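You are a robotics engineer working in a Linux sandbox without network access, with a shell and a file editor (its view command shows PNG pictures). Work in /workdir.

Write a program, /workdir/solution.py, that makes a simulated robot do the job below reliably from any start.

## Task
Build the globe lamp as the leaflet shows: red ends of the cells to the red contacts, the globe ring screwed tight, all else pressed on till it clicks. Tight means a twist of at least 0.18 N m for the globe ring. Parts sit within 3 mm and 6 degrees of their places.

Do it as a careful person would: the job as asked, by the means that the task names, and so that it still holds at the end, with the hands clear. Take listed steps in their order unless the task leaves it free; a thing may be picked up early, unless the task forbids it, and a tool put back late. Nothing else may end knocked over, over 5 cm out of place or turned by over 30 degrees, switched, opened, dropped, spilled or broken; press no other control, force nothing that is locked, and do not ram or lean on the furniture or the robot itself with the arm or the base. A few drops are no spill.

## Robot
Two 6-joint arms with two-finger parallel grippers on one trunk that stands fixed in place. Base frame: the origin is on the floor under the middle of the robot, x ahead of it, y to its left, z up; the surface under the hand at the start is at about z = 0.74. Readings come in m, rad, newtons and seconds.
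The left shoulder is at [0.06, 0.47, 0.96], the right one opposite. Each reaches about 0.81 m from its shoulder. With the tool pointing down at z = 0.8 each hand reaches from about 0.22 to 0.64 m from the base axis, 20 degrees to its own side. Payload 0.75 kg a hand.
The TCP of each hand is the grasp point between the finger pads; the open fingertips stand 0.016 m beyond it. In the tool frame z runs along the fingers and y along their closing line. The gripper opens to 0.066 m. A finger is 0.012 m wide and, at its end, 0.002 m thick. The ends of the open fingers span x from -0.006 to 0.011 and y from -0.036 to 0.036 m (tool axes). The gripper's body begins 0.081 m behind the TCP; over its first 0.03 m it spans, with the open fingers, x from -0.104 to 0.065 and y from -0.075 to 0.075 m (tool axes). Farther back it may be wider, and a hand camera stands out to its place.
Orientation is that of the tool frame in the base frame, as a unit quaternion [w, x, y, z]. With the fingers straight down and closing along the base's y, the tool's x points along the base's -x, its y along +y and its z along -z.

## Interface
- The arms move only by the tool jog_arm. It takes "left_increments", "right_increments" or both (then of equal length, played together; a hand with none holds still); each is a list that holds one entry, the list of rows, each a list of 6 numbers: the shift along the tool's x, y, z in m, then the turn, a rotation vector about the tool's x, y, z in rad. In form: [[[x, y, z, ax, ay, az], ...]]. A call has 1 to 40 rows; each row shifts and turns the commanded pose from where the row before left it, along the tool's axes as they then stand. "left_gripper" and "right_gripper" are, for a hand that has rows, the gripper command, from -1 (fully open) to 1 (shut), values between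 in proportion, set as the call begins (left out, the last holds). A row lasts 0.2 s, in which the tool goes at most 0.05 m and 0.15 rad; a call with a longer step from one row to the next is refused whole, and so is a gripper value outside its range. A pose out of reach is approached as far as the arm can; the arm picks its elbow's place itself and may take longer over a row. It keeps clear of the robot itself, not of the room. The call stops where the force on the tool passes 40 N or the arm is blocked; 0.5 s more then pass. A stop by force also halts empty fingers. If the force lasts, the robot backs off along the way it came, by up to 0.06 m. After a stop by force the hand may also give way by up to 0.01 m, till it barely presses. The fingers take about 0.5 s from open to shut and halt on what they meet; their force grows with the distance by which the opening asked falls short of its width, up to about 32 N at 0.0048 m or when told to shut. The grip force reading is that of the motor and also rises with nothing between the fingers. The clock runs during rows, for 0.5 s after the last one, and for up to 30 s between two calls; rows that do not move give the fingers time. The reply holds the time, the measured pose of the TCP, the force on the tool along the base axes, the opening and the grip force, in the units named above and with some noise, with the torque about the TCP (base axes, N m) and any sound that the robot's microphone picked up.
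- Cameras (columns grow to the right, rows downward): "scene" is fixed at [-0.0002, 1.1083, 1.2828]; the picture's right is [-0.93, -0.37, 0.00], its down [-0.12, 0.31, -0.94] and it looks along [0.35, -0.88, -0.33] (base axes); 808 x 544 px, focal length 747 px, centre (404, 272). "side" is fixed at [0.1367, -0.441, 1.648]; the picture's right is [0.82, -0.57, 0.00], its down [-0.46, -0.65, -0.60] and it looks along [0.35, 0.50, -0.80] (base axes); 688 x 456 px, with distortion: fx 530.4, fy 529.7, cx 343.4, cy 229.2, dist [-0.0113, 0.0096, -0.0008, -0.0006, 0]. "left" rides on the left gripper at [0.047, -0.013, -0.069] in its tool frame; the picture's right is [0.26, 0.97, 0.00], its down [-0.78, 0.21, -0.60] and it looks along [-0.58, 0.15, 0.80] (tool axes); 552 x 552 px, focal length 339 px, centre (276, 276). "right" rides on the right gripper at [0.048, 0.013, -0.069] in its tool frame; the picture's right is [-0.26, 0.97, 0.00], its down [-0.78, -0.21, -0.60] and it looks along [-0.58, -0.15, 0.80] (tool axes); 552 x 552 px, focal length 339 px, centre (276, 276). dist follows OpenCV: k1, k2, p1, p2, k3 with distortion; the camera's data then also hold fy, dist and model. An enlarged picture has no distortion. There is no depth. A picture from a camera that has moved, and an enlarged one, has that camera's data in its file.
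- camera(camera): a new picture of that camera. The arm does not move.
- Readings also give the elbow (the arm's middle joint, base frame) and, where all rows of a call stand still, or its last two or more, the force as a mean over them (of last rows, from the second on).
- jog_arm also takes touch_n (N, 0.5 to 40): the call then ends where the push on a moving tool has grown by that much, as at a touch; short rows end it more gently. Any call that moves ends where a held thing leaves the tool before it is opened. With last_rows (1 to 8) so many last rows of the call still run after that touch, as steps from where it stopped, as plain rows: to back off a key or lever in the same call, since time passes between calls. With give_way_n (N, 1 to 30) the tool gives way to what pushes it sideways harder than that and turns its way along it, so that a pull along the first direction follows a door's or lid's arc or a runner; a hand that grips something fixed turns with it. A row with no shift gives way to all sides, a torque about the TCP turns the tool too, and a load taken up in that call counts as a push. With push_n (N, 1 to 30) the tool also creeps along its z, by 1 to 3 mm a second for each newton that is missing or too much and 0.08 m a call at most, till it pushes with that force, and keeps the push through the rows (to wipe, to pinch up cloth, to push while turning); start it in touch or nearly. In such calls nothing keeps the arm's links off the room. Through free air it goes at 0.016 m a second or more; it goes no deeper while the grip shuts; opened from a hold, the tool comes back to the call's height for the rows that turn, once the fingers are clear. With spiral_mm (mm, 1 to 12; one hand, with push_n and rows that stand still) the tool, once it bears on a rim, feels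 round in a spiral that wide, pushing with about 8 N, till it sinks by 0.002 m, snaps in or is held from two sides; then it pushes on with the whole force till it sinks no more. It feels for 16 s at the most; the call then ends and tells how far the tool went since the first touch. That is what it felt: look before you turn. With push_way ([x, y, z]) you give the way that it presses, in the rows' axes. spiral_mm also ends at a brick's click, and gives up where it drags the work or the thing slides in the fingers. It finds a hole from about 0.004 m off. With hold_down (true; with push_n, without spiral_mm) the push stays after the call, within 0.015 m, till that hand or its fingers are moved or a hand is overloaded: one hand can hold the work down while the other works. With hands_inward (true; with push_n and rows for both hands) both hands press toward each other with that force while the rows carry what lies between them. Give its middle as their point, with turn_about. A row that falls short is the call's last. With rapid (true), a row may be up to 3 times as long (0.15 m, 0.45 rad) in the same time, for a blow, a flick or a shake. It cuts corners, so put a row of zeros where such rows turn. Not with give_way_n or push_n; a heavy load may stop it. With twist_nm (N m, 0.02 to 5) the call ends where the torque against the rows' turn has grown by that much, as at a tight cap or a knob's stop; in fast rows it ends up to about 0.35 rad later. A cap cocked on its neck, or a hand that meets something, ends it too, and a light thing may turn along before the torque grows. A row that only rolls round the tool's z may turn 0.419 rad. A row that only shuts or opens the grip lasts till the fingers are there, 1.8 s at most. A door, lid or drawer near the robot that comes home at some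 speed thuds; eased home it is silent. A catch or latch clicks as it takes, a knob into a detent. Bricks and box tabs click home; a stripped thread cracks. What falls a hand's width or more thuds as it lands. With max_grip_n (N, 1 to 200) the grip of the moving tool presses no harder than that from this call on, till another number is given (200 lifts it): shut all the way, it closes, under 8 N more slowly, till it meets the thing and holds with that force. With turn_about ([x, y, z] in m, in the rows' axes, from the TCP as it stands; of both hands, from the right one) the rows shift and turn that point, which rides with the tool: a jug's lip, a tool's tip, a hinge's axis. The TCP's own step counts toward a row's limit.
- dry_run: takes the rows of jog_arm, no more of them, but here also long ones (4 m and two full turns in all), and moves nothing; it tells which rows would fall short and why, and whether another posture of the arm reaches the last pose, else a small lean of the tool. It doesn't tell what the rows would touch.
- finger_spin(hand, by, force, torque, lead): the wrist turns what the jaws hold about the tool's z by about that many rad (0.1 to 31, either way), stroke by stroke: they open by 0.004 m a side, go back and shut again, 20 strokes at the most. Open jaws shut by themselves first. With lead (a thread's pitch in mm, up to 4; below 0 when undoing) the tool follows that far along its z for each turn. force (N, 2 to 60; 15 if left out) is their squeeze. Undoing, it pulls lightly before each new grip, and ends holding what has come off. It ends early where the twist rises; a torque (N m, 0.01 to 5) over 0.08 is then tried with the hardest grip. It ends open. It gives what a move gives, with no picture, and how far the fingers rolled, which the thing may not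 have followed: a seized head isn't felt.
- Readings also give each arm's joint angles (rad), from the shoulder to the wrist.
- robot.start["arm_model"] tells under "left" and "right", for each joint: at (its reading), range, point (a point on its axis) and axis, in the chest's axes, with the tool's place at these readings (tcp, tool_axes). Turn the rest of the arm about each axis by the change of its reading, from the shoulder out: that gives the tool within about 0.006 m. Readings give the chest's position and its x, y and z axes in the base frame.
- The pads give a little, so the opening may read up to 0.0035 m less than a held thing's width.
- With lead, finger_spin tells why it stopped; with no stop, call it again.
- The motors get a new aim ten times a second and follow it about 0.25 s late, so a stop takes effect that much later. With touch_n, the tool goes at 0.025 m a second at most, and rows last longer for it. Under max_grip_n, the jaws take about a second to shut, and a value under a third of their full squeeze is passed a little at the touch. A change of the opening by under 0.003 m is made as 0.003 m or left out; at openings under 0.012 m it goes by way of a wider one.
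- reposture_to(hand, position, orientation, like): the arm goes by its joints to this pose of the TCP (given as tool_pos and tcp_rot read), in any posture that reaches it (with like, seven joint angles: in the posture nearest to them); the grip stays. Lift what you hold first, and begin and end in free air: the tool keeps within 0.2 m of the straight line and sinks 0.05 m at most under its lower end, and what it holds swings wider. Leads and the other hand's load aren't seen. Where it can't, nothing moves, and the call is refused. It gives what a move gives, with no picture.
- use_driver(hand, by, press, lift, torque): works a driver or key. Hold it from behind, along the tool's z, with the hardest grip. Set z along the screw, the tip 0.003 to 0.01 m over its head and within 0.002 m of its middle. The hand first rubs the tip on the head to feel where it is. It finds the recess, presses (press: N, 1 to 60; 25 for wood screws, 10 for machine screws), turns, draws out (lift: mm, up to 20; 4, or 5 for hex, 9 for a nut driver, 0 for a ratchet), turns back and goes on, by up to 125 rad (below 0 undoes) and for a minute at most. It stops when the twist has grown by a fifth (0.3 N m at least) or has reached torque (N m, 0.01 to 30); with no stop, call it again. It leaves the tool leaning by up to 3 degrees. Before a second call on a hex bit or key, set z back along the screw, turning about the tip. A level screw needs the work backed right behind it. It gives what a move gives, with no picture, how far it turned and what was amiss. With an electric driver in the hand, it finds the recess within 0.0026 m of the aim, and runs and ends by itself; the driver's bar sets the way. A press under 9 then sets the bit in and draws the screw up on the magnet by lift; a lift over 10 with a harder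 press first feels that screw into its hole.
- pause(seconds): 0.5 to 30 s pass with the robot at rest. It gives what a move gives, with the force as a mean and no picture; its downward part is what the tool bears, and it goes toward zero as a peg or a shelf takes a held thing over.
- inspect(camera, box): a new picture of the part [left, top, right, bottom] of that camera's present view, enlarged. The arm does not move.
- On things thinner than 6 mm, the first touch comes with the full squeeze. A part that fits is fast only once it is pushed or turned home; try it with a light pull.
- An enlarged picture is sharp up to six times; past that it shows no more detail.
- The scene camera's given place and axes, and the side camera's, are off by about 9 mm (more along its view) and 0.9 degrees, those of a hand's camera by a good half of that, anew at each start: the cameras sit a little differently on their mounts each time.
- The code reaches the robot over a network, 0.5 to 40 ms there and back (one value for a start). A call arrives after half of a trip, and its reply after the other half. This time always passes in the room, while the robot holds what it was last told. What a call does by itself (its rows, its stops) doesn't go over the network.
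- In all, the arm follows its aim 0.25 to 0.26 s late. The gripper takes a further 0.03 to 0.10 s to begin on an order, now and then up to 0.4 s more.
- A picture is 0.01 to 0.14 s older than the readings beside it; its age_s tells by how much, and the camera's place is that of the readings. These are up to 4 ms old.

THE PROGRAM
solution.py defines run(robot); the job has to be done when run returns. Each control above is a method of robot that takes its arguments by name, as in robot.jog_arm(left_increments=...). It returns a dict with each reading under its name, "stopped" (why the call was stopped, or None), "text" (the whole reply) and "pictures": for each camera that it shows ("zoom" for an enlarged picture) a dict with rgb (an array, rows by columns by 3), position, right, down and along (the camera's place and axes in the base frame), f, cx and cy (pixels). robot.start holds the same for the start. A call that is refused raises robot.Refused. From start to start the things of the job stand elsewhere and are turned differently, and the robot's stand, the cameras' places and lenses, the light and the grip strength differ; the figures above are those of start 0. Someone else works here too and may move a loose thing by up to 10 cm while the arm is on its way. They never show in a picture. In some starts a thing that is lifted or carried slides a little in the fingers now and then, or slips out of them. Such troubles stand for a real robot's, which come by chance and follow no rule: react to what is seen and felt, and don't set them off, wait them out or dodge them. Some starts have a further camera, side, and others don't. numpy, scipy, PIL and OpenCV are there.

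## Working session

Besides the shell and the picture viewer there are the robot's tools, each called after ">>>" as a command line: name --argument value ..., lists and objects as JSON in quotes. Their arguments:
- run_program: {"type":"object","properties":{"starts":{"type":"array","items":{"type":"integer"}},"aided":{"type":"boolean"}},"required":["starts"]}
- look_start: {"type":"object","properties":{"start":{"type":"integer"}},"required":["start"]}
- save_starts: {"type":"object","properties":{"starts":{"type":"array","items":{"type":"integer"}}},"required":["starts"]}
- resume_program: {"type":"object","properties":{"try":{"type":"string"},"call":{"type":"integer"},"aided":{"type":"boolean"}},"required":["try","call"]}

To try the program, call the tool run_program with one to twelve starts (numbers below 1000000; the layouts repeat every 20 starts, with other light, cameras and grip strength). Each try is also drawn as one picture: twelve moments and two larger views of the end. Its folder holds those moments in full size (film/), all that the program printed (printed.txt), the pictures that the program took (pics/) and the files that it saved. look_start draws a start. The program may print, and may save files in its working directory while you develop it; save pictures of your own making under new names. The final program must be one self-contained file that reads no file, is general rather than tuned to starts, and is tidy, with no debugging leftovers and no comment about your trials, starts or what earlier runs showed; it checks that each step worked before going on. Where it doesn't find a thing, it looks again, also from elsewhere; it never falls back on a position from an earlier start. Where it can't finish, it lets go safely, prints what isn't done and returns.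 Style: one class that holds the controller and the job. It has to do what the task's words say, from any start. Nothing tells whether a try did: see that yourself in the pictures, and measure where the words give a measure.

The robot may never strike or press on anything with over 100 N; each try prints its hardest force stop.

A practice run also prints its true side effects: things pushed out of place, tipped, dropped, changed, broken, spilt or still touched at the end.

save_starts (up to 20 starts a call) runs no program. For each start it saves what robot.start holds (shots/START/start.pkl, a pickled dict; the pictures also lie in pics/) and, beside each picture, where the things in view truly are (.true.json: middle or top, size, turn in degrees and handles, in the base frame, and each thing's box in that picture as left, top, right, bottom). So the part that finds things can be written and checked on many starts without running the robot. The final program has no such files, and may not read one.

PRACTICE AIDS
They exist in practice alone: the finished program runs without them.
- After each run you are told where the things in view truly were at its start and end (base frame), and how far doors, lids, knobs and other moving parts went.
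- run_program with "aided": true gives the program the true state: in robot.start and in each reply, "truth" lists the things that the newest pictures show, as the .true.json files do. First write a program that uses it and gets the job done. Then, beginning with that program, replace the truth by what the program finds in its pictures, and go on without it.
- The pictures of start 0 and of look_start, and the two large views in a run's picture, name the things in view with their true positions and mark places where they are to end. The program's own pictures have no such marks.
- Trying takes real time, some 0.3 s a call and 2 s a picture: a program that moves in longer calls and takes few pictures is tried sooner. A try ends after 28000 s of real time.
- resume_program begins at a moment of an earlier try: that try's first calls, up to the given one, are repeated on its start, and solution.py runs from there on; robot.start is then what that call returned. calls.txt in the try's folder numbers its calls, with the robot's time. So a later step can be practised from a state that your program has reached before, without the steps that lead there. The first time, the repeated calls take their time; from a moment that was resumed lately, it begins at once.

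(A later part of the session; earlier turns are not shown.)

```bash
cd /workdir && cat src/c_mesh.py && cat src/d_parts.py
```

```text
# ---------------------------------------------------------------- shapes (sizes in mm)

WOOD, YELLOW, BLACK, WHITE, BLUE, RED, GREEN, PALE_WOOD, STEEL, FINGER = range(10)
PALETTE = np.array([(115, 70, 45), (185, 135, 10), (36, 33, 31), (165, 160, 162), (35, 75, 130), (145, 20, 25),
                    (30, 72, 30), (140, 90, 52), (80, 72, 65), (24, 22, 22)], np.float32)


def lathe(profile, sides=40):
    """A solid of revolution about z; profile rows (radius, z, colour) run anticlockwise round its section."""
    profile = np.array(profile, float)
    angle = np.arange(sides) * 2 * np.pi / sides
    points = np.dstack([np.outer(profile[:, 0], np.cos(angle)), np.outer(profile[:, 0], np.sin(angle)),
                        np.outer(profile[:, 1], np.ones(sides))]).reshape(-1, 3)
    a = np.arange(len(points))
    b = a - a % sides + (a + 1) % sides
    c, d = (a + sides) % len(points), (b + sides) % len(points)
    return points, np.vstack([np.c_[a, b, d], np.c_[a, d, c]]), np.tile(np.repeat(profile[:, 2], sides), 2)


def hull(points, colour):
    solid = ConvexHull(points)
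    faces, corners = solid.simplices.copy(), solid.points[solid.simplices]
    inward = (np.cross(corners[:, 1] - corners[:, 0], corners[:, 2] - corners[:, 0]) * solid.equations[:, :3]).sum(1) < 0
    faces[inward] = faces[inward, ::-1]
    return solid.points, faces, np.full(len(faces), colour)


def block(centre, size, colour, radius=0.0):
    """A box whose edges are rounded by the radius."""
    signs = np.array([(x, y, z) for x in (-1, 1) for y in (-1, 1) for z in (-1, 1)])
    bulge = unit(np.abs(signs[1:] + 1)) * radius if radius else np.zeros((1, 3))
    return hull((signs[:, None] * (np.array(size) / 2 - radius + bulge)).reshape(-1, 3) + centre, colour)


def moved(solid, T):
    return (apply(T, solid[0]),) + solid[1:]


def shape(*solids):
    """A mesh in metres, with each edge's two ends and two faces."""
    offsets = np.cumsum([0] + [len(solid[0]) for solid in solids])
    points = np.vstack([solid[0] for solid in solids]) * MM
    faces = np.vstack([solid[1] + offset for solid, offset in zip(solids, offsets)])
    ends = np.sort(np.dstack([faces, np.roll(faces, 1, 1)]).reshape(-1, 2), axis=1)
    order = np.lexsort(ends.T).reshape(-1, 2)
    return SimpleNamespace(points=points, faces=faces, colours=np.concatenate([s[2] for s in solids]).astype(int),
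                           ends=ends[order[:, 0]], sides=order // 3)


def finger_solids(side):
    blade = [(-2, 0, 15.6), (9, 0, 15.6), (-2, 2.2, 15.6), (9, 2.2, 15.6), (-17, 4, -27), (-17, 14, -27),
             (21, 5, -39), (22.5, 25, -39)]
    root = [(-17, 4, -27), (-17, 14, -27), (-37, 9, -81), (-37, 42, -81), (21, 5, -37), (22, 30, -37),
            (28, 5, -46), (28, 42, -46), (32, 9, -81), (32, 42, -81)]
    return [hull(np.array(points) * (1, side, 1), FINGER) for points in (blade, root)]


FINGERS = {side: shape(*finger_solids(side)) for side in (1, -1)}


# ---------------------------------------------------------------- fitting shapes to pictures
# A scene is a list of (shape, pose).

def tones(rgb):
    """Two colour ratios and a brightness, on a log scale."""
    r, g, b = np.moveaxis(np.log(np.asarray(rgb, np.float32) + 14), -1, 0)
    return np.stack([r - g, 0.7 * (g - b), 0.2 * (r + g + b)], -1)


def tints(rgb):
    """Two colour differences and a brightness; unlike the tones, they leave blurred edges in place."""
    return np.asarray(rgb, np.float32) @ np.float32([(1, 0, 0.2), (-1, 0.7, 0.2), (0, -0.7, 0.2)])


TONES = tones(PALETTE)


def fingers_of(view):
    tool = view.C @ inv(camera_mount(view.arm))
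    return [(FINGERS[side], tool @ pose(Y * side * view.opening / 2)) for side in (1, -1)]


def drawn(view, mesh, T):
    """A shape's pixels and depths, and which of its faces look at the camera."""
    pixels, depth = project(view, apply(T, mesh.points))
    a, b, c = pixels[mesh.faces].transpose(1, 0, 2)
    area = (b - a)[:, 0] * (c - a)[:, 1] - (b - a)[:, 1] * (c - a)[:, 0]
    return pixels, depth, area < -1e-6


def silhouette(view, scene):
    mask = np.zeros(view.rgb.shape[:2], np.uint8)
    for mesh, T in scene:
        pixels, depth, front = drawn(view, mesh, T)
        for face in mesh.faces[front & (depth[mesh.faces].max(1) > 0.002)]:
            cv2.fillConvexPoly(mask, np.round(pixels[face]).astype(np.int32), 1)
    return mask


def first_hits(view, scene, spots):
    """The colour and depth that the scene shows at each pixel; the table lies behind it all."""
    colours, nearness = np.full(len(spots), WOOD), np.full(len(spots), 1e-3)
    spots = np.c_[spots, np.ones(len(spots))]
    for mesh, T in scene:
        pixels, depth, front = drawn(view, mesh, T)
        corners = pixels[mesh.faces]
        front &= (depth[mesh.faces].min(1) > 0.002) & (corners.max(1) > spots[:, :2].min(0)).all(1)
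        front &= (corners.min(1) < spots[:, :2].max(0)).all(1)
        if front.any():
            share = spots @ inv(np.dstack([corners[front], np.ones((front.sum(), 3))]))
            near = (share / depth[mesh.faces[front]][:, None]).sum(2) * (share.min(2) > -1e-6)
            closer = near.max(0) > nearness
            colours[closer] = mesh.colours[front][near.argmax(0)][closer]
            nearness = np.maximum(nearness, near.max(0))
    return colours, 1 / nearness


def outline(view, mesh, T, others, count=260):
    """Points on a shape's visible colour edges, with their normals in the picture and the colours on both sides."""
    pixels, depth, front = drawn(view, mesh, T)
    facing, colours = front[mesh.sides], mesh.colours[mesh.sides]
    edges = mesh.ends[(facing[:, 0] != facing[:, 1]) | (facing[:, 0] & (colours[:, 0] != colours[:, 1]))]
    edges = edges[depth[edges].min(1) > 0.015]
    along = pixels[edges[:, 1]] - pixels[edges[:, 0]]
    length = np.r_[0, np.cumsum(np.linalg.norm(along, axis=1) + 1e-9)]
    index = np.interp(np.arange(0.5, length[-1], max(2.5, length[-1] / count / 2)), length, np.arange(len(length)))
    part, index = (index % 1)[:, None], index.astype(int)
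    points = mesh.points[edges[index, 0]] * (1 - part) + mesh.points[edges[index, 1]] * part
    normals = unit(along[index])[:, ::-1] * (1, -1)
    spots, depth = project(view, apply(T, points))
    keep = (spots > 4).all(1) & (spots < np.array(view.rgb.shape[1::-1]) - 5).all(1)
    points, normals, spots, depth = points[keep], normals[keep], spots[keep], depth[keep]
    if not len(points):
        return points, normals, points
    probes = np.vstack([spots + shift * normals for shift in (-1.6, 0, 1.6)])
    colours, nearest = (x.reshape(3, -1) for x in first_hits(view, [(mesh, T)] + list(others), probes))
    keep = (nearest[1] > depth - 1.5 * MM) & (np.linalg.norm(TONES[colours[2]] - TONES[colours[0]], axis=1) > 0.1)
    keep &= view.free[spots[:, 1].astype(int), spots[:, 0].astype(int)]
    return points[keep], normals[keep], colours[::2, keep]


def edge_strengths(image, spots, normals, steps, offsets):
    """How much of the expected colour step the picture shows at each offset along each normal."""
    total = 0
    for sideways in (-1, 0, 1):
        line = (spots + sideways * normals[:, ::-1] * (1, -1))[:, None] + normals[:, None] * offsets[:, None]
        after, before = (cv2.remap(image, (line + s * normals[:, None]).astype(np.float32), None,
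                                   cv2.INTER_LINEAR, borderMode=cv2.BORDER_REPLICATE) for s in (1, -1))
        total = total + ((after - before) * steps[:, None]).sum(2) / 3
    return np.maximum(total / (steps ** 2).sum(1)[:, None], 0)


def edge_terms(view, T, contour, blur):
    """For each outline point the way to the picture's edge (px), its weight, and its derivative by T."""
    points, normals, (behind, ahead) = contour
    image, palette = (view.tones, TONES) if blur > 2 else (view.tints, tints(PALETTE))
    world = apply(T, points)
    spots, depth = project(view, world)
    offsets = np.arange(-3 * blur - 2, 3 * blur + 2.1, 0.5)
    strength = edge_strengths(image, spots, normals, palette[ahead] - palette[behind], offsets)
    before, middle, after = strength[:, :-2], strength[:, 1:-1], strength[:, 2:]
    peak = offsets[1:-1] + 0.25 * (before - after) / np.minimum(before - 2 * middle + after, -1e-6)
    vote = ((middle > before) & (middle >= after)) * np.minimum(middle / 0.35, 1) ** 2 * middle ** 0.5
    vote = vote * np.exp(-0.5 * (peak / blur) ** 2)
    slope = normals @ view.C[:3, :2].T * view.K[0, 0] - ((spots - view.K[:2, 2]) * normals).sum(1)[:, None] * view.C[:3, 2]
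    slope /= depth[:, None]
    return ((vote * peak).sum(1) / (vote.sum(1) + 1e-9), vote.sum(1) / (vote.sum(1) + 0.08),
            np.c_[slope, np.cross(world - T[:3, 3], slope)])


def fit(views, mesh, T, spread, others=(), search=6 * MM):
    """Moves a shape from pose T onto its edges in the views. The spread says how far it may go, as a
    6 x 6 factor of the covariance of its twist. Gives the pose and the share of the outline that was found."""
    guess, prior = T, inv(spread @ spread.T)
    sizes = [view.K[0, 0] / max(project(view, T[:3, 3])[1], 0.07) for view in views]
    found = np.zeros(0)
    for blur in np.geomspace(search, 0.2 * MM, 5):
        contours = [outline(view, mesh, T, others) for view in views]
        for _ in range(4):
            H, g, found = prior.copy(), prior @ gap(guess, T), np.zeros(0)
            for view, contour, size in zip(views, contours, sizes):
                if len(contour[0]) >= 10:
                    pixels = max(blur * size, 0.9)
                    way, weight, J = edge_terms(view, T, contour, pixels)
                    found = np.r_[found, weight > 0.5]
                    weight = weight * min(1, 60 / len(way)) / pixels ** 2
                    H, g = H + (J.T * weight) @ J, g + (J.T * weight) @ way
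            T = nudged(T, np.linalg.solve(H, g))
    return T, found.mean() if len(found) >= 25 else 0.0


def free_to(shift, turn, axes=np.eye(3)):
    """A spread for fit: shifts (mm) along and turns (degrees) about the given axes."""
    return np.kron(np.eye(2), axes) * np.r_[np.ones(3) * shift * MM, np.radians(np.ones(3) * turn)]


def prepare(view):
    """Adds a view's colour tones, balanced on the table's colour, and where the fingers leave it free."""
    balanced = cv2.GaussianBlur(view.rgb, (0, 0), 0.6) * (PALETTE[WOOD] / view.arm.table_colour)
    view.tones, view.tints = tones(balanced), tints(balanced)
    view.free = cv2.dilate(silhouette(view, fingers_of(view)), np.ones((9, 9), np.uint8)) == 0
    return view


# ---------------------------------------------------------------- the lamp's parts (sizes in mm)
# Each part stands on its frame's origin; the cells' z runs to their red end, the base's x to its red contacts.

def base_solids():
    neck = pose((-50, 0, 0))
    solids = [block((0, 0, 12), (180, 82.5, 24), YELLOW, 4.5),
              moved(lathe([(22, 24, YELLOW), (24, 24, YELLOW), (24, 42, YELLOW), (22, 42, YELLOW)]), neck),
              moved(lathe([(5, 24, BLACK), (11.5, 24, BLACK), (11.5, 30, BLACK), (5, 30, BLACK)], 24), neck)]
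    for y in (-17, 17):
        solids += [block((38, y, 25.15), (59.6, 9.3, 2.3), BLACK)]
        solids += [block((38 + x, y, 32), (2.2, 13.2, 16), colour) for x, colour in ((35, RED), (-35, BLACK))]
        solids += [block((38 + x, y + side, 30), (5, 1.7, 12), BLACK) for x in (-22, 22) for side in (-10.8, 10.8)]
    return solids


def hat_solids():
    wire = 1.6 * np.array([(np.cos(a), np.sin(a)) for a in np.arange(6) * np.pi / 3])
    hoops = [np.c_[(9.2 + wire[:, 0]) * np.cos(a), wire[:, 1], 17.7 + (12.4 + wire[:, 0]) * np.sin(a)]
             for a in np.linspace(0, np.pi, 7)]
    cap = lathe([(0, 0, YELLOW), (27, 0, YELLOW), (27, 11.3, YELLOW), (8, 18.6, YELLOW), (0, 18.6, YELLOW)])
    return [cap] + [hull(np.vstack(pair), STEEL) for pair in zip(hoops, hoops[1:])]


SHAPES = {
    "base": shape(*base_solids()),
    "cell": shape(lathe([(0, -32.5, BLUE), (9.05, -32.5, BLUE), (9.05, 18.7, RED), (9.05, 31, RED), (3.7, 31, STEEL),
                         (3.7, 32.4, STEEL), (0, 32.4, STEEL)], 24)),
    "cover": shape(block((0, 0, 13.15), (81.2, 66.8, 26.3), BLACK, 0.8), block((0, 0, 30.8), (40, 13, 17), BLACK, 2.5)),
    "stick": shape(lathe([(0, -4.6, STEEL), (3.3, -4.6, STEEL), (4.3, -1.6, STEEL), (4.3, 0, GREEN), (16.45, 0, GREEN),
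                          (16.45, 3.3, GREEN), (8.6, 3.3, WHITE), (8.6, 44.6, WHITE), (6.6, 46.6, WHITE),
                          (0, 46.6, WHITE)], 28)),
    "globe": shape(lathe([(r, z, WHITE) for r, z in ((18.3, 0), (19.7, 0), (21.1, 4.9), (24.6, 4.9), (24.6, 8.3),
                                                     (21.1, 8.3), (21.1, 78), (20.1, 80), (18.3, 80))])),
    "ring": shape(lathe([(r, z, BLACK) for r, z in ((26.2, 0), (29.2, 0), (29.2, 16.5), (28.2, 17.5), (21.6, 17.5),
                                                    (21.6, 14.5), (26.2, 14.5))])),
    "hat": shape(*hat_solids()),
    "leaflet": shape(*[block((0, 96.5 + 5 * k, 4.4 + 17.3 * k), (420, 193 - 10 * k, 17.3), WHITE) for k in range(16)]),
    "wooden ring": shape(lathe([(0, 0, PALE_WOOD), (21.8, 0, PALE_WOOD), (21.8, 10, PALE_WOOD), (4.8, 10, BLACK),
                                (0, 10, BLACK)], 28)),
    "cell rest": shape(block((0, 0, 4), (60, 42, 8), PALE_WOOD),
                       *[block((x, y, 10.5), (7, 4, 5), PALE_WOOD) for x in (-20, 20) for y in (-11, 11)]),
}
```

```bash
cd /workdir && cat src/e_plan.py && cat src/f_find.py && cat src/t_ctl1.py
```

```text
# ---------------------------------------------------------------- room for the hand, and ways to grip

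PAD, TIP = np.array([3.6, 0, 11]) * MM, np.array([3.5, 0, 15.6]) * MM
FULL_OPENING = 66 * MM
GRID_CORNER, GRID_STEP, GRID_SHAPE = np.array([-0.1, -0.9]), 2 * MM, (600, 900)
STAND = (shape(block((0, 0, 48), (410, 1600, 96), BLACK)), flat(0, 0))
RELAY_COST = 1.5


def lattice(*ranges):
    return np.stack(np.meshgrid(*(np.linspace(*r) for r in ranges)), -1).reshape(-1, len(ranges))


def finger_section(z):
    """A finger's back, front and outside at a tool z."""
    return [np.interp(-z / MM, (-15.6, 27, 81), row) * MM for row in ((-2, -17, -37), (9, 20, 32), (2.2, 20, 42))]


FINGER_POINTS = np.vstack([lattice((back, front, 3), (0, outside, 2), (z, z, 1))
                           for z in np.array([15.6, 9, 2, -6, -16, -27, -39, -58, -81]) * MM
                           for back, front, outside in [finger_section(z)]])
BODY_POINTS = np.vstack([lattice((-40, 40, 4), (-75, 75, 7), (-111, -81, 2)), lattice((42, 66, 2), (-24, 24, 3), (-85, -62, 2)),
                         lattice((-112, -64, 3), (-25, 25, 3), (-140, -98, 2)),
                         lattice((-40, 40, 2), (-40, 40, 3), (-240, -150, 3))]) * MM


def fingers_at(opening):
    return np.vstack([(FINGER_POINTS + Y * opening / 2) * (1, side, 1) for side in (1, -1)])


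def opening_for(width):
    return np.minimum(width + 14 * MM, FULL_OPENING)


def placed(poses, points):
    """The points as each of the poses carries them."""
    return points @ np.swapaxes(poses[..., :3, :3], -1, -2) + poses[..., None, :3, 3]


def top_of(thing):
    return apply(thing.T, thing.mesh.points)[:, 2].max()


def cells_of(points):
    cells = np.round((np.asarray(points)[..., :2] - GRID_CORNER) / GRID_STEP).astype(int)
    return tuple(np.clip(cells[..., k], 0, GRID_SHAPE[k] - 1) for k in (0, 1))


def relief(scene):
    """The height of a scene and the robot's stand, on a grid over the table."""
    heights = np.full(GRID_SHAPE, TABLE, np.float32)
    faces = np.vstack([apply(T, mesh.points)[mesh.faces] for mesh, T in scene + [STAND]])
    faces = faces[np.cross(faces[:, 1] - faces[:, 0], faces[:, 2] - faces[:, 0])[:, 2] > 1e-9]
    faces = faces[np.argsort(faces[..., 2].max(1))]
    for corners, top in zip(np.dstack(cells_of(faces)[::-1]).astype(np.int32), faces[..., 2].max(1)):
        cv2.fillConvexPoly(heights, corners, float(top))
    return heights


def room_in(scene):
    """A scene's relief, widened by each of some margins (mm)."""
    heights = relief(scene)
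    return {margin: cv2.dilate(heights, cv2.getStructuringElement(cv2.MORPH_ELLIPSE, (margin + 1,) * 2))
            for margin in (0, 2, 10, 24)}


def headroom(heights, points):
    """How far sets of points stay above a relief."""
    return (points[..., 2] - heights[cells_of(points)]).min(-1)


def lean_of(tools):
    return np.arccos(np.clip(-tools[..., 2, 2], -1, 1))


def strain(arm, tools):
    """What it costs an arm to work at each tool pose; infinite where it can't."""
    (q, reach), (low, high) = postures(arm, tools), joint_limits(arm, 1)
    cost = (np.maximum(reach - 0.5, 0) / 0.08) ** 2 + 0.5 * (lean_of(tools) / 0.6) ** 2 + 0.02 * q[..., 5] ** 2
    return np.where(((q > low) & (q < high)).all(-1) & (reach > 0.2), cost, np.inf)


def crowding(tools, openings, room):
    """What it costs that the hand comes near other things; infinite where it would touch them."""
    cost = np.zeros(len(tools))
    for opening in np.unique(openings):
        mine = openings == opening
        fingers, body = placed(tools[mine], fingers_at(opening)), placed(tools[mine], BODY_POINTS)
        near = 0.3 * (headroom(room[10], fingers) < MM) + 0.3 * (headroom(room[24], body) < 15 * MM)
        cost[mine] = np.where((headroom(room[2], fingers) < MM) | (headroom(room[10], body) < 6 * MM), np.inf, near)
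    return cost


def effort(arm, tools, openings, room):
    """The strain and crowding of each tool pose, with the forearm kept off the scene too."""
    cost = strain(arm, tools)
    able = np.isfinite(cost)
    wrist = backed(tools[able], arm.hand_length)[:, None, :3, 3]
    forearm = wrist + (arm.shoulder - wrist) * np.linspace(0.08, 0.4, 5)[:, None]
    cost[able] += np.where(headroom(room[24], forearm) < 0.05, np.inf, crowding(tools[able], openings[able], room))
    return cost


def lying(T):
    return abs(T[2, 2]) < 0.6


def spins(count):
    return np.array([pose(turn=Z * 2 * np.pi * k / count) for k in range(count)])


def leaning_tools(closing, leans):
    """Tool poses at the origin for each closing axis and each lean about it."""
    y = np.repeat(closing, len(leans), 0)
    z = Rotation.from_rotvec(y * np.tile(leans, len(closing))[:, None]).apply(unit(y * y[:, 2:] - Z))
    tools = np.tile(np.eye(4), (len(y), 1, 1))
    tools[:, :3, :3] = np.dstack([np.cross(y, z), y, z])
    return tools


def closing_axes(way, T):
    if way == "round":
        first = unit(np.cross(Z, T[:3, 2])) if lying(T) else T[:3, 1]
        axes = Rotation.from_rotvec(np.outer(np.arange(24) * np.pi / 12, T[:3, 2])).apply(first)
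        return axes[np.abs(axes[:, 2]) < 0.55]
    axis = T[:3, "xyz".index(way)]
    return np.outer((1, -1), unit(axis * (1, 1, way != "z")))


def grasps(thing, T):
    """The ways to hold a thing at pose T: the tool's pose, the same in the thing's frame, the width and a cost.
    A lying thing's frame is rolled so that the fingers close along its y."""
    found = []
    for point, way, width, floor in PARTS[thing.kind].holds:
        tools, width = leaning_tools(closing_axes(way, T), np.radians(np.arange(-56, 57, 8))), width * MM
        tools[:, :3, 3] = apply(T, np.array(point) * MM) - tools[:, :3, :3] @ PAD
        floor = TABLE if lying(T) else T[2, 3] + floor * MM
        lowest = placed(tools, fingers_at(opening_for(width)))[..., 2].min(1)
        shallow = np.maximum(floor + 1.6 * MM - lowest, 0) / -tools[:, 2, 2]
        tools = backed(tools, shallow)
        held = inv(T) @ tools
        x, y, z = np.moveaxis(placed(inv(held), thing.mesh.points), 2, 0)
        back, front, outside = finger_section(z)
        beside = (np.abs(y) > width / 2 + 1.5 * MM) & (np.abs(y) < opening_for(width) / 2 + outside)
        good = (shallow < 3.2 * MM) & ~(beside & (x > back - MM) & (x < front + MM) & (z < TIP[2]) & (z > -0.081)).any(1)
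        if lying(T) and way == "round":
            held = np.array([pose(turn=Z * np.arctan(G[0, 1] / G[1, 1])) @ G for G in held])
        cost = 0.3 * bool(found) + 0.1 * shallow / MM + 2 * tools[:, 2, 1] ** 2
        found.append([a[good] for a in (tools, held, np.full(len(good), width), cost)])
    return [np.concatenate(column) for column in zip(*found)]


def look_back(thing, tools):
    """How far each tool pose has to draw back for the fingertips to clear a thing."""
    return (top_of(thing) + 0.036 - tools[..., 2, 3]) / -tools[..., 2, 2]


def picks(arms, thing, room):
    """For each arm, the grasps with which it can take a thing where it lies, cheapest first."""
    tools, held, widths, costs = grasps(thing, thing.T)
    own = cv2.dilate(relief([(thing.mesh, thing.T)]), np.ones((5, 5), np.uint8))
    costs = np.where(headroom(own, placed(tools, BODY_POINTS)) < 6 * MM, np.inf, costs)
    found = []
    for arm in arms:
        cost = costs + effort(arm, tools, opening_for(widths), room)
        cost += 0.1 * effort(arm, backed(tools, look_back(thing, tools)), opening_for(widths), room)
        best = np.argsort(cost)[:min(np.isfinite(cost).sum(), 150)]
        found.append(SimpleNamespace(arm=arm, tools=tools[best], held=held[best], widths=widths[best], costs=cost[best]))
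    return found


def cheapest_move(options, goals, room, lean=1.0, extra=0.0):
    """The best arm, grasp and goal for carrying a thing to one of some poses, each with an extra cost."""
    best = SimpleNamespace(cost=np.inf)
    for option in options:
        tools = goals[:, None] @ option.held
        fixed = np.where(lean_of(tools) > lean, np.inf, option.costs + np.reshape(extra, (-1, 1)))
        fixed += np.where(np.abs(tools[..., 2, 1]) > 0.2, np.inf, 0)
        rough = fixed + strain(option.arm, tools)
        i, j = np.unravel_index(np.argsort(rough, None)[:min(np.isfinite(rough).sum(), 1500)], rough.shape)
        if len(i):
            cost = fixed[i, j] + effort(option.arm, tools[i, j], opening_for(option.widths[j]), room)
            cost += 0.1 * strain(option.arm, raised(tools[i, j], 0.04))
            k = cost.argmin()
            if cost[k] < best.cost:
                best = SimpleNamespace(cost=cost[k], arm=option.arm, tool=option.tools[j[k]], held=option.held[j[k]],
                                       width=option.widths[j[k]], goal=goals[i[k]])
    return best


def free_spots(thing, rest, room, turns=12):
    """Poses at which a thing could be put on the table, and the cost of their nearness to other things."""
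    spots = np.array([flat(0, 0, yaw, 0) @ rest for yaw in np.arange(turns) * 2 * np.pi / turns])
    spots = (spots + np.einsum("ni,j->nij", lattice((0.26, 0.61, 15), (-0.35, 0.35, 29), (0, 0, 1), (0, 0, 1)),
                               np.eye(4)[3])[:, None]).reshape(-1, 4, 4)
    free = cv2.distanceTransform((room[0] < TABLE + MM).astype(np.uint8), cv2.DIST_L2, 5) * GRID_STEP
    box = lattice(*[(a, b, int((b - a) / 0.03) + 2) for a, b in zip(thing.mesh.points.min(0), thing.mesh.points.max(0))])
    clear = free[cells_of(placed(spots, box))].min(1)
    return spots[clear > 0.018], (np.maximum(0.06 - clear[clear > 0.018], 0) / 0.045) ** 2


def table_grasps(thing, rests, count):
    """Some of the grasps that the bare table allows, and for each rest which of them it allows."""
    bare, found = room_in([]), []
    for rest in rests:
        tools, held, widths, costs = grasps(thing, flat(0.6, 0, 0, 0) @ rest)
        good = np.flatnonzero(np.isfinite(crowding(tools, opening_for(widths), bare)) & (np.abs(tools[:, 2, 1]) < 0.1))
        found.append([a[np.random.default_rng(0).permutation(good)[:count]] for a in (held, widths, costs)])
    held, widths, costs = (np.concatenate(column) for column in zip(*found))
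    tools = [flat(0.6, 0, 0, 0) @ rest @ held for rest in rests]
    allowed = [np.isfinite(crowding(t, opening_for(widths), bare)) & (np.abs(t[:, 2, 1]) < 0.1) & (lean_of(t) < 1) for t in tools]
    return held, widths, costs, allowed


def relay_spots(arms, thing, seats, room):
    """Where a part could be put down to be gripped anew, and what it would cost from there to its seat."""
    spec = PARTS[thing.kind]
    rests = [rest for rest in spec.rests if not lying(rest) or lying(thing.T)][:1 + (thing.kind == "globe")]
    held, widths, costs, allowed = table_grasps(thing, rests, 90)
    ends = (seats[:, None] @ held).reshape(-1, 4, 4)
    onward = np.hstack([np.where(lean_of(ends) > spec.lean, np.inf, effort(arm, ends, np.tile(opening_for(widths), len(seats)), room))
                        .reshape(len(seats), -1).min(0) for arm in arms])
    spots, nearness = zip(*[free_spots(thing, rest, room) for rest in rests])
    strains = np.vstack([np.hstack([np.where(ok, strain(arm, some[:, None] @ held) + costs, np.inf) for arm in arms])
                         for some, ok in zip(spots, allowed)])
    for _ in range(3):
        values = (strains + onward).min(1) + np.concatenate(nearness) + RELAY_COST
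        onward = np.minimum(onward, (strains + values[:, None]).min(0))
    best = np.argsort(values)[:1500]
    return np.concatenate(spots)[best], values[best]


def mounting_costs(arms, thing, options, bases):
    """Roughly what it would cost to bring a part to its seat, for each of some poses of the base."""
    spec, bare = PARTS[thing.kind], room_in([(SHAPES["base"], flat(0.6, 0))])
    held, widths, costs, _ = table_grasps(thing, spec.rests[:1], 90)
    relay = RELAY_COST * (2.5 if thing.kind == "cell" else 1)
    total = np.full(len(bases), 30.0)
    for option in options + [SimpleNamespace(arm=arm, held=held, widths=widths, costs=costs + relay) for arm in arms]:
        tools = ((spec.seats[0] @ spins(spec.turns))[:, None] @ option.held).reshape(-1, 4, 4)
        cost = crowding(flat(0.6, 0) @ tools, np.tile(opening_for(option.widths), spec.turns), bare)
        cost += np.where(lean_of(tools) > spec.lean, np.inf, np.tile(option.costs, spec.turns))
        some = np.argsort(cost + np.random.default_rng(0).random(len(cost)))[:min(np.isfinite(cost).sum(), 40)]
        if len(some):
            total = np.minimum(total, (strain(option.arm, bases[:, None] @ tools[some]) + cost[some]).min(1))
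    return total


# ---------------------------------------------------------------- finding things on the table

# The bounds of each colour's three tones.
BOUNDS = {WOOD: ((0.3, 0.62), (0.14, 0.4), (2, 3.1)), YELLOW: ((0.1, 0.7), (0.45, 9), (0, 9)),
          BLACK: ((-0.1, 0.34), (-0.07, 0.19), (0, 2.68)), WHITE: ((-0.1, 0.3), (-0.07, 0.24), (2.68, 9)),
          BLUE: ((-9, 0.1), (-9, -0.07), (0, 9)), RED: ((0.7, 9), (-9, 0.45), (0, 9)), GREEN: ((-9, 0.05), (0.12, 9), (0, 9)),
          PALE_WOOD: ((0.3, 0.6), (0.18, 0.42), (2.7, 9)), STEEL: ((-0.1, 0.3), (-0.07, 0.45), (0, 9)),
          DARK: ((-0.1, 0.7), (-0.07, 0.45), (0, 2.4))}
SEARCH_STEP = 3


def halved(view):
    """A view at half its size, free only where it looks down at the table."""
    small = SimpleNamespace(rgb=cv2.pyrDown(view.rgb), tones=cv2.pyrDown(view.tones), C=view.C, K=np.diag([0.5, 0.5, 1]) @ view.K)
    small.free = view.free[::2, ::2] & steep(small, 0.35)
    return small


def likeness(view, colour):
    shares = [np.minimum(tone - low, high - tone) / softness
              for tone, (low, high), softness in zip(cv2.split(view.tones), BOUNDS[colour], (0.08, 0.06, 0.25))]
    return np.clip(np.min(shares, axis=0) + 0.5, 0, 1)


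def colour_maps(views, colour, heights, hiders=()):
    """For each height, a map of the share of the views that show a colour there."""
    shown = np.zeros((len(heights), *np.array(MAP_SHAPE) // SEARCH_STEP, 2), np.float32)
    for view in views:
        usable = (view.free & (silhouette(view, hiders) == 0)).astype(np.float32)
        both = cv2.merge([likeness(view, colour) * usable, usable])
        for level, z in enumerate(heights):
            shown[level] += to_map(view, both, z, SEARCH_STEP)
    return shown[..., 0] / (shown[..., 1] + 0.1)


def probes(mesh, rest, count=60):
    """Groups (colour, weight, points) of a resting shape; the last lies round it and must not show its colour."""
    corners, random = apply(rest, mesh.points)[mesh.faces], np.random.default_rng(0)
    normals = np.cross(corners[:, 1] - corners[:, 0], corners[:, 2] - corners[:, 0])
    area = np.linalg.norm(normals, axis=1) * (unit(normals)[:, 2] > -0.2)
    shares, groups = np.sqrt(np.bincount(mesh.colours, area)), []
    for colour in np.flatnonzero(shares):
        mine = area * (mesh.colours == colour)
        faces = corners[random.choice(len(area), count, p=mine / mine.sum())]
        groups.append((colour, shares[colour] / shares.sum(), (faces * random.dirichlet((1, 1, 1), count)[..., None]).sum(1)))
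    rim = np.vstack([corners.reshape(-1, 3)[:, :2] + 8 * MM * rot(Z * k * np.pi / 4)[0, :2] for k in range(8)])
    rim = rim[np.tile(ConvexHull(rim).vertices, 2)]
    way = np.r_[0, np.cumsum(np.linalg.norm(np.diff(rim, axis=0), axis=1))]
    around = [np.interp(np.linspace(0, way[len(rim) // 2], count), way, rim[:, k]) for k in (0, 1)]
    return groups + [(shares.argmax(), -1, np.c_[np.transpose(around), np.full(count, corners[..., 2].min() + 6 * MM)])]


def leaflet_probes():
    face = lattice((-0.205, 0.205, 42), (0.004, 0.008, 2), (TABLE + 0.005, TABLE + 0.005, 1))
    beside = lattice((-0.222, 0.222, 2), (0.005, 0.03, 6), (TABLE, TABLE, 1))
    beside[:, 2] += 1.7 * beside[:, 1]
    return [(WHITE, 1, face), (WHITE, -1, np.vstack([beside, face[::2] - (0, 0.012, 0.005)]))]


def sweep(views, wanted, yaws, hiders):
    """Slides and turns groups of probes over the whole table; gives the best score and that motion.
    hiders(colour) is the known scene that may show that colour too."""
    pad, groups = 80, []
    for colour, weight, points in wanted:
        heights, levels = np.unique(np.round(points[:, 2] / 0.005) * 0.005, return_inverse=True)
        maps = np.pad(colour_maps(views, colour, heights, hiders(colour)), ((0, 0), (pad, pad), (pad, pad)))
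        groups.append((maps if weight > 0 else 1 - maps, abs(weight), levels, points))
    rows, cols = np.array(MAP_SHAPE) // SEARCH_STEP
    x, y = np.moveaxis(map_points(SEARCH_STEP)[:rows, :cols, :2], 2, 0)
    allowed, best = (x > 0.2) & (x < 0.85) & (np.abs(y) < 0.68), (-1, None)
    for yaw in yaws:
        score = allowed.astype(np.float32)
        for maps, weight, levels, points in groups:
            total = np.zeros_like(score)
            for level, (i, j, _) in zip(levels, np.round(points @ rot(Z * yaw).T / (SEARCH_STEP * MAP_STEP)).astype(int) + pad):
                total += maps[level, i:i + rows, j:j + cols]
            score *= (total / len(points) + 0.01) ** np.float32(weight)
        k = score.argmax()
        if score.flat[k] > best[0]:
            best = score.flat[k], flat(x.flat[k], y.flat[k], yaw, 0)
    return best


SURVEY = [(0.27, 0.50, 1.00, 0, 0, 0), (0.40, 0.42, 0.95, 70, 15, -90), (0.46, 0.42, 0.91, -100, 20, 60),
          (0.50, 0.32, 0.98, -10, 5, 180), (0.28, 0.30, 0.90, 20, 18, 160), (0.45, 0.22, 0.89, -140, 25, -20),
          (0.27, 0.15, 1.02, 0, 8, 150), (0.46, 0.12, 0.97, 0, 8, -60), (0.36, 0.08, 0.89, 60, 22, -110),
          (0.29, 0.00, 0.95, -50, 0, 0), (0.49, 0.02, 0.90, -110, 33, -45), (0.36, 0.03, 0.90, -10, 15, 10)]
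STILL = [0.0] * 6
LAGS = np.array([(-3, -26, -8, -4, -3, -3), (1.5, 10, 4, 0, 2, 3)]) * 0.001
STIFFNESS = np.array([43, 265, 227, 10.4, 37, 10.4])
LEAST_MOVE = np.array([0.6, 1.5, 1.5, 1.5, 1.5, 4]) * 0.001


class Failed(Exception):
    pass


class LampBuilder:
    def __init__(self, robot):
        self.robot = robot
        self.reply = robot.start
        self.arms = [self.new_arm("left", 1), self.new_arm("right", -1)]

    def new_arm(self, name, side):
        start = self.robot.start
        model, picture = start["arm_model"][name], start["pictures"][name]
        chest = pose(start["chest position"], np.transpose(start["chest axes"]))
        arm = SimpleNamespace(name=name, side=side, at=np.take(model["at"], JOINTS),
                              range=np.take(model["range"], JOINTS, 0), errors=np.zeros(len(ERROR_SPREAD)),
                              axes=unit(np.take(model["axis"], JOINTS, 0)) @ chest[:3, :3].T,
                              points=apply(chest, np.take(model["point"], JOINTS, 0)),
                              tool_at=chest @ pose(model["tcp"], np.transpose(model["tool_axes"])), lags=LAGS.copy())
        arm.shoulder = arm.points[1]
        arm.hand_length = np.linalg.norm(arm.tool_at[:3, 3] - arm.points[4])
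        arm.mount = inv(arm.tool_at) @ self.read_camera(picture)
        arm.aim = arm.at.copy()
        return arm

    @staticmethod
    def read_camera(picture):
        return pose(picture["position"], np.transpose([picture[k] for k in ("right", "down", "along")]))

    def joints(self, arm):
        """The joint angles that best agree with the rounded readings of joints and tool."""
        q = np.take(self.reply[arm.name + "_joint angles"], JOINTS)
        w, x, y, z = self.reply[arm.name + "_tcp_rot"]
        read = pose(self.reply[arm.name + "_tool_pos"], Rotation.from_quat([x, y, z, w]).as_matrix())
        T, axes, points = chain(arm, q)
        weight = np.repeat([4.0, 0.5], 3)
        J = twists(axes, points, T[:3, 3]) * weight[:, None]
        return q + np.linalg.solve(J.T @ J + np.eye(6), J.T @ (gap(read, T) * weight))

    def tool(self, arm):
        return true_chain(arm, self.joints(arm))[0]

    def opening(self, arm):
        return self.reply[arm.name + "_opening"]

    def look(self, arm, box=None):
        if box is None:
            picture = self.robot.camera(camera=arm.name)["pictures"][arm.name]
        else:
            picture = self.robot.inspect(camera=arm.name, box=box)["pictures"]["zoom"]
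        q = solve_joints(arm, self.read_camera(picture) @ inv(arm.mount), self.joints(arm), chain)
        f = picture["f"]
        return SimpleNamespace(rgb=np.array(picture["rgb"]), arm=arm, q=q, C=camera_model(arm, q)[0],
                               K=np.array([[f, 0, picture["cx"] - 0.5], [0, f, picture["cy"] - 0.5], [0, 0, 1]]),
                               opening=self.opening(arm))

    def send(self, arm, aims, **options):
        """Sends motor aims as rows of tool increments."""
        way = [arm.aim]
        for aim in aims:
            step = gap(chain(arm, aim)[0], chain(arm, way[-1])[0])
            count = int(max(np.linalg.norm(step[:3]) / 0.046, np.linalg.norm(step[3:]) / 0.14)) + 1
            way += list(np.linspace(way[-1], aim, count + 1)[1:])
        poses = [chain(arm, q)[0] for q in way]
        steps = [inv(a) @ b for a, b in zip(poses, poses[1:])]
        rows = [np.r_[step[:3, 3], rotvec(step)].tolist() for step in steps]
        for first in range(0, len(rows), 40):
            self.reply = self.robot.jog_arm(**{arm.name + "_increments": [rows[first:first + 40]]}, **options)
            arm.aim = way[min(first + 40, len(rows))]
            if self.reply["stopped"]:
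                print("STOP", self.reply["stopped"])
                arm.aim = self.joints(arm)
                break

    def follow(self, arm, path, free=True, **options):
        """Takes the joints along a path, leading each by the lag at which friction lets it go.
        Where the hand ends in free air, it learns those lags."""
        q = self.joints(arm)
        lag, aims, way, turned = arm.aim - q, [], np.zeros(6), q
        for point in path:
            moving = np.abs(point - q) > LEAST_MOVE
            turned = np.where(moving & (np.sign(point - q) != way), q, turned)
            way = np.where(moving, np.sign(point - q), way)
            edge = np.where(way > 0, arm.lags[1], arm.lags[0])
            if aims:
                lag = np.where(moving, edge, lag)
            else:
                lag = np.where(moving & ((edge - lag) * way > 0), edge, lag)
                aims.append(q + lag - moving * way * LEAST_MOVE)
            q = np.where(moving, point, q)
            aims.append(q + lag)
        self.send(arm, aims, **options)
        after = self.joints(arm)
        for j in np.flatnonzero(way * free):
            side = int(way[j] > 0)
            surprise = arm.aim[j] - after[j] - arm.lags[side, j]
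            stuck = (after - turned)[j] / (q - turned)[j] < 0.3
            common = surprise - np.clip(surprise, -0.004, 0.004)
            arm.lags[:, j] += 0.8 * common * (not stuck)
            arm.lags[side, j] += 0.8 * surprise if stuck else 0.35 * (surprise - common)
        middle, half = arm.lags.mean(0), np.diff(LAGS, axis=0)[0] / 2
        arm.lags = middle + np.outer((-1, 1), np.clip(np.diff(arm.lags, axis=0)[0] / 2, 0.4 * half, 1.5 * half + 0.003))

    def glide(self, arm, T, step=0.035, **options):
        """Moves the tool along a straight line, easing in and out."""
        q, goal = self.joints(arm), joints_for(arm, T)
        if goal is None:
            raise Failed("a pose is out of reach")
        start = self.tool(arm)
        count = max(np.linalg.norm(gap(T, start)[:3]) / step, np.abs(goal - q).max() / (3.5 * step))
        path = []
        for t in np.linspace(0, 1, int(1.3 * count) + 3)[1:]:
            t = 0.6 * t * t * (3 - 2 * t) + 0.4 * t
            guess = q + t * (goal - q)
            between = pose(start[:3, 3] + t * (T - start)[:3, 3], true_chain(arm, guess)[0][:3, :3])
            point = solve_joints(arm, between, guess)
            path.append(guess if point is None else point)
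        self.follow(arm, path, **options)

    def settle(self, arm, T, point=np.zeros(3), within=(0.5, 0.5, 1.5, 15, 15, 15), tries=8):
        """Nudges the joints till a point of the tool is within so many mm and mrad of where T puts it."""
        within = np.array(within) * 0.001
        for k in range(tries + 1):
            q = self.joints(arm)
            now, axes, points = true_chain(arm, q)
            miss = gap(T @ pose(point), now @ pose(point)) / within
            if np.abs(miss).max() < 1 or k == tries:
                return k, miss * within * 1000
            J = twists(axes, points, apply(now, point)) / within[:, None]
            used, step = np.zeros(6, bool), np.zeros(6)
            while np.abs(miss - J @ step).max() > 0.45 and not used.all():
                rest = miss - J @ step
                gain = (J.T @ rest) ** 2 / (J ** 2).sum(0) * ~used * (1, 0.5, 0.7, 1, 1, 1)
                used[gain.argmax()] = True
                step[used] = np.linalg.lstsq(J[:, used], miss, rcond=None)[0]
            self.follow(arm, [q + step])

    def grip(self, arm, opening, force=200, rows=1):
        self.send(arm, [arm.aim] * rows, max_grip_n=force, **{arm.name + "_gripper": float(np.clip(1 - opening / 0.033, -1, 1))})

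    def load(self, arm, force, point=np.zeros(3)):
        """How far the motor aims have to lead for a point of the tool to bear on something with a force."""
        now, axes, points = true_chain(arm, self.joints(arm))
        return twists(axes, points, apply(now, point))[:3].T @ force / STIFFNESS

    def park(self, arm):
        self.glide(arm, downward((0.27, 0.5 * arm.side, 1.0), 0), 0.04)

    def survey(self):
        views = []
        for arm in self.arms:
            self.park(arm)
        for arm in self.arms:
            for x, y, z, yaw, lean, towards in SURVEY:
                yaw, lean, towards = np.radians([yaw * arm.side, lean, towards * arm.side])
                T = downward((x, y * arm.side, z), yaw, lean, towards)
                if joints_for(arm, T) is not None:
                    self.glide(arm, T, 0.045)
                    views.append(self.look(arm))
            self.park(arm)
        return views
```

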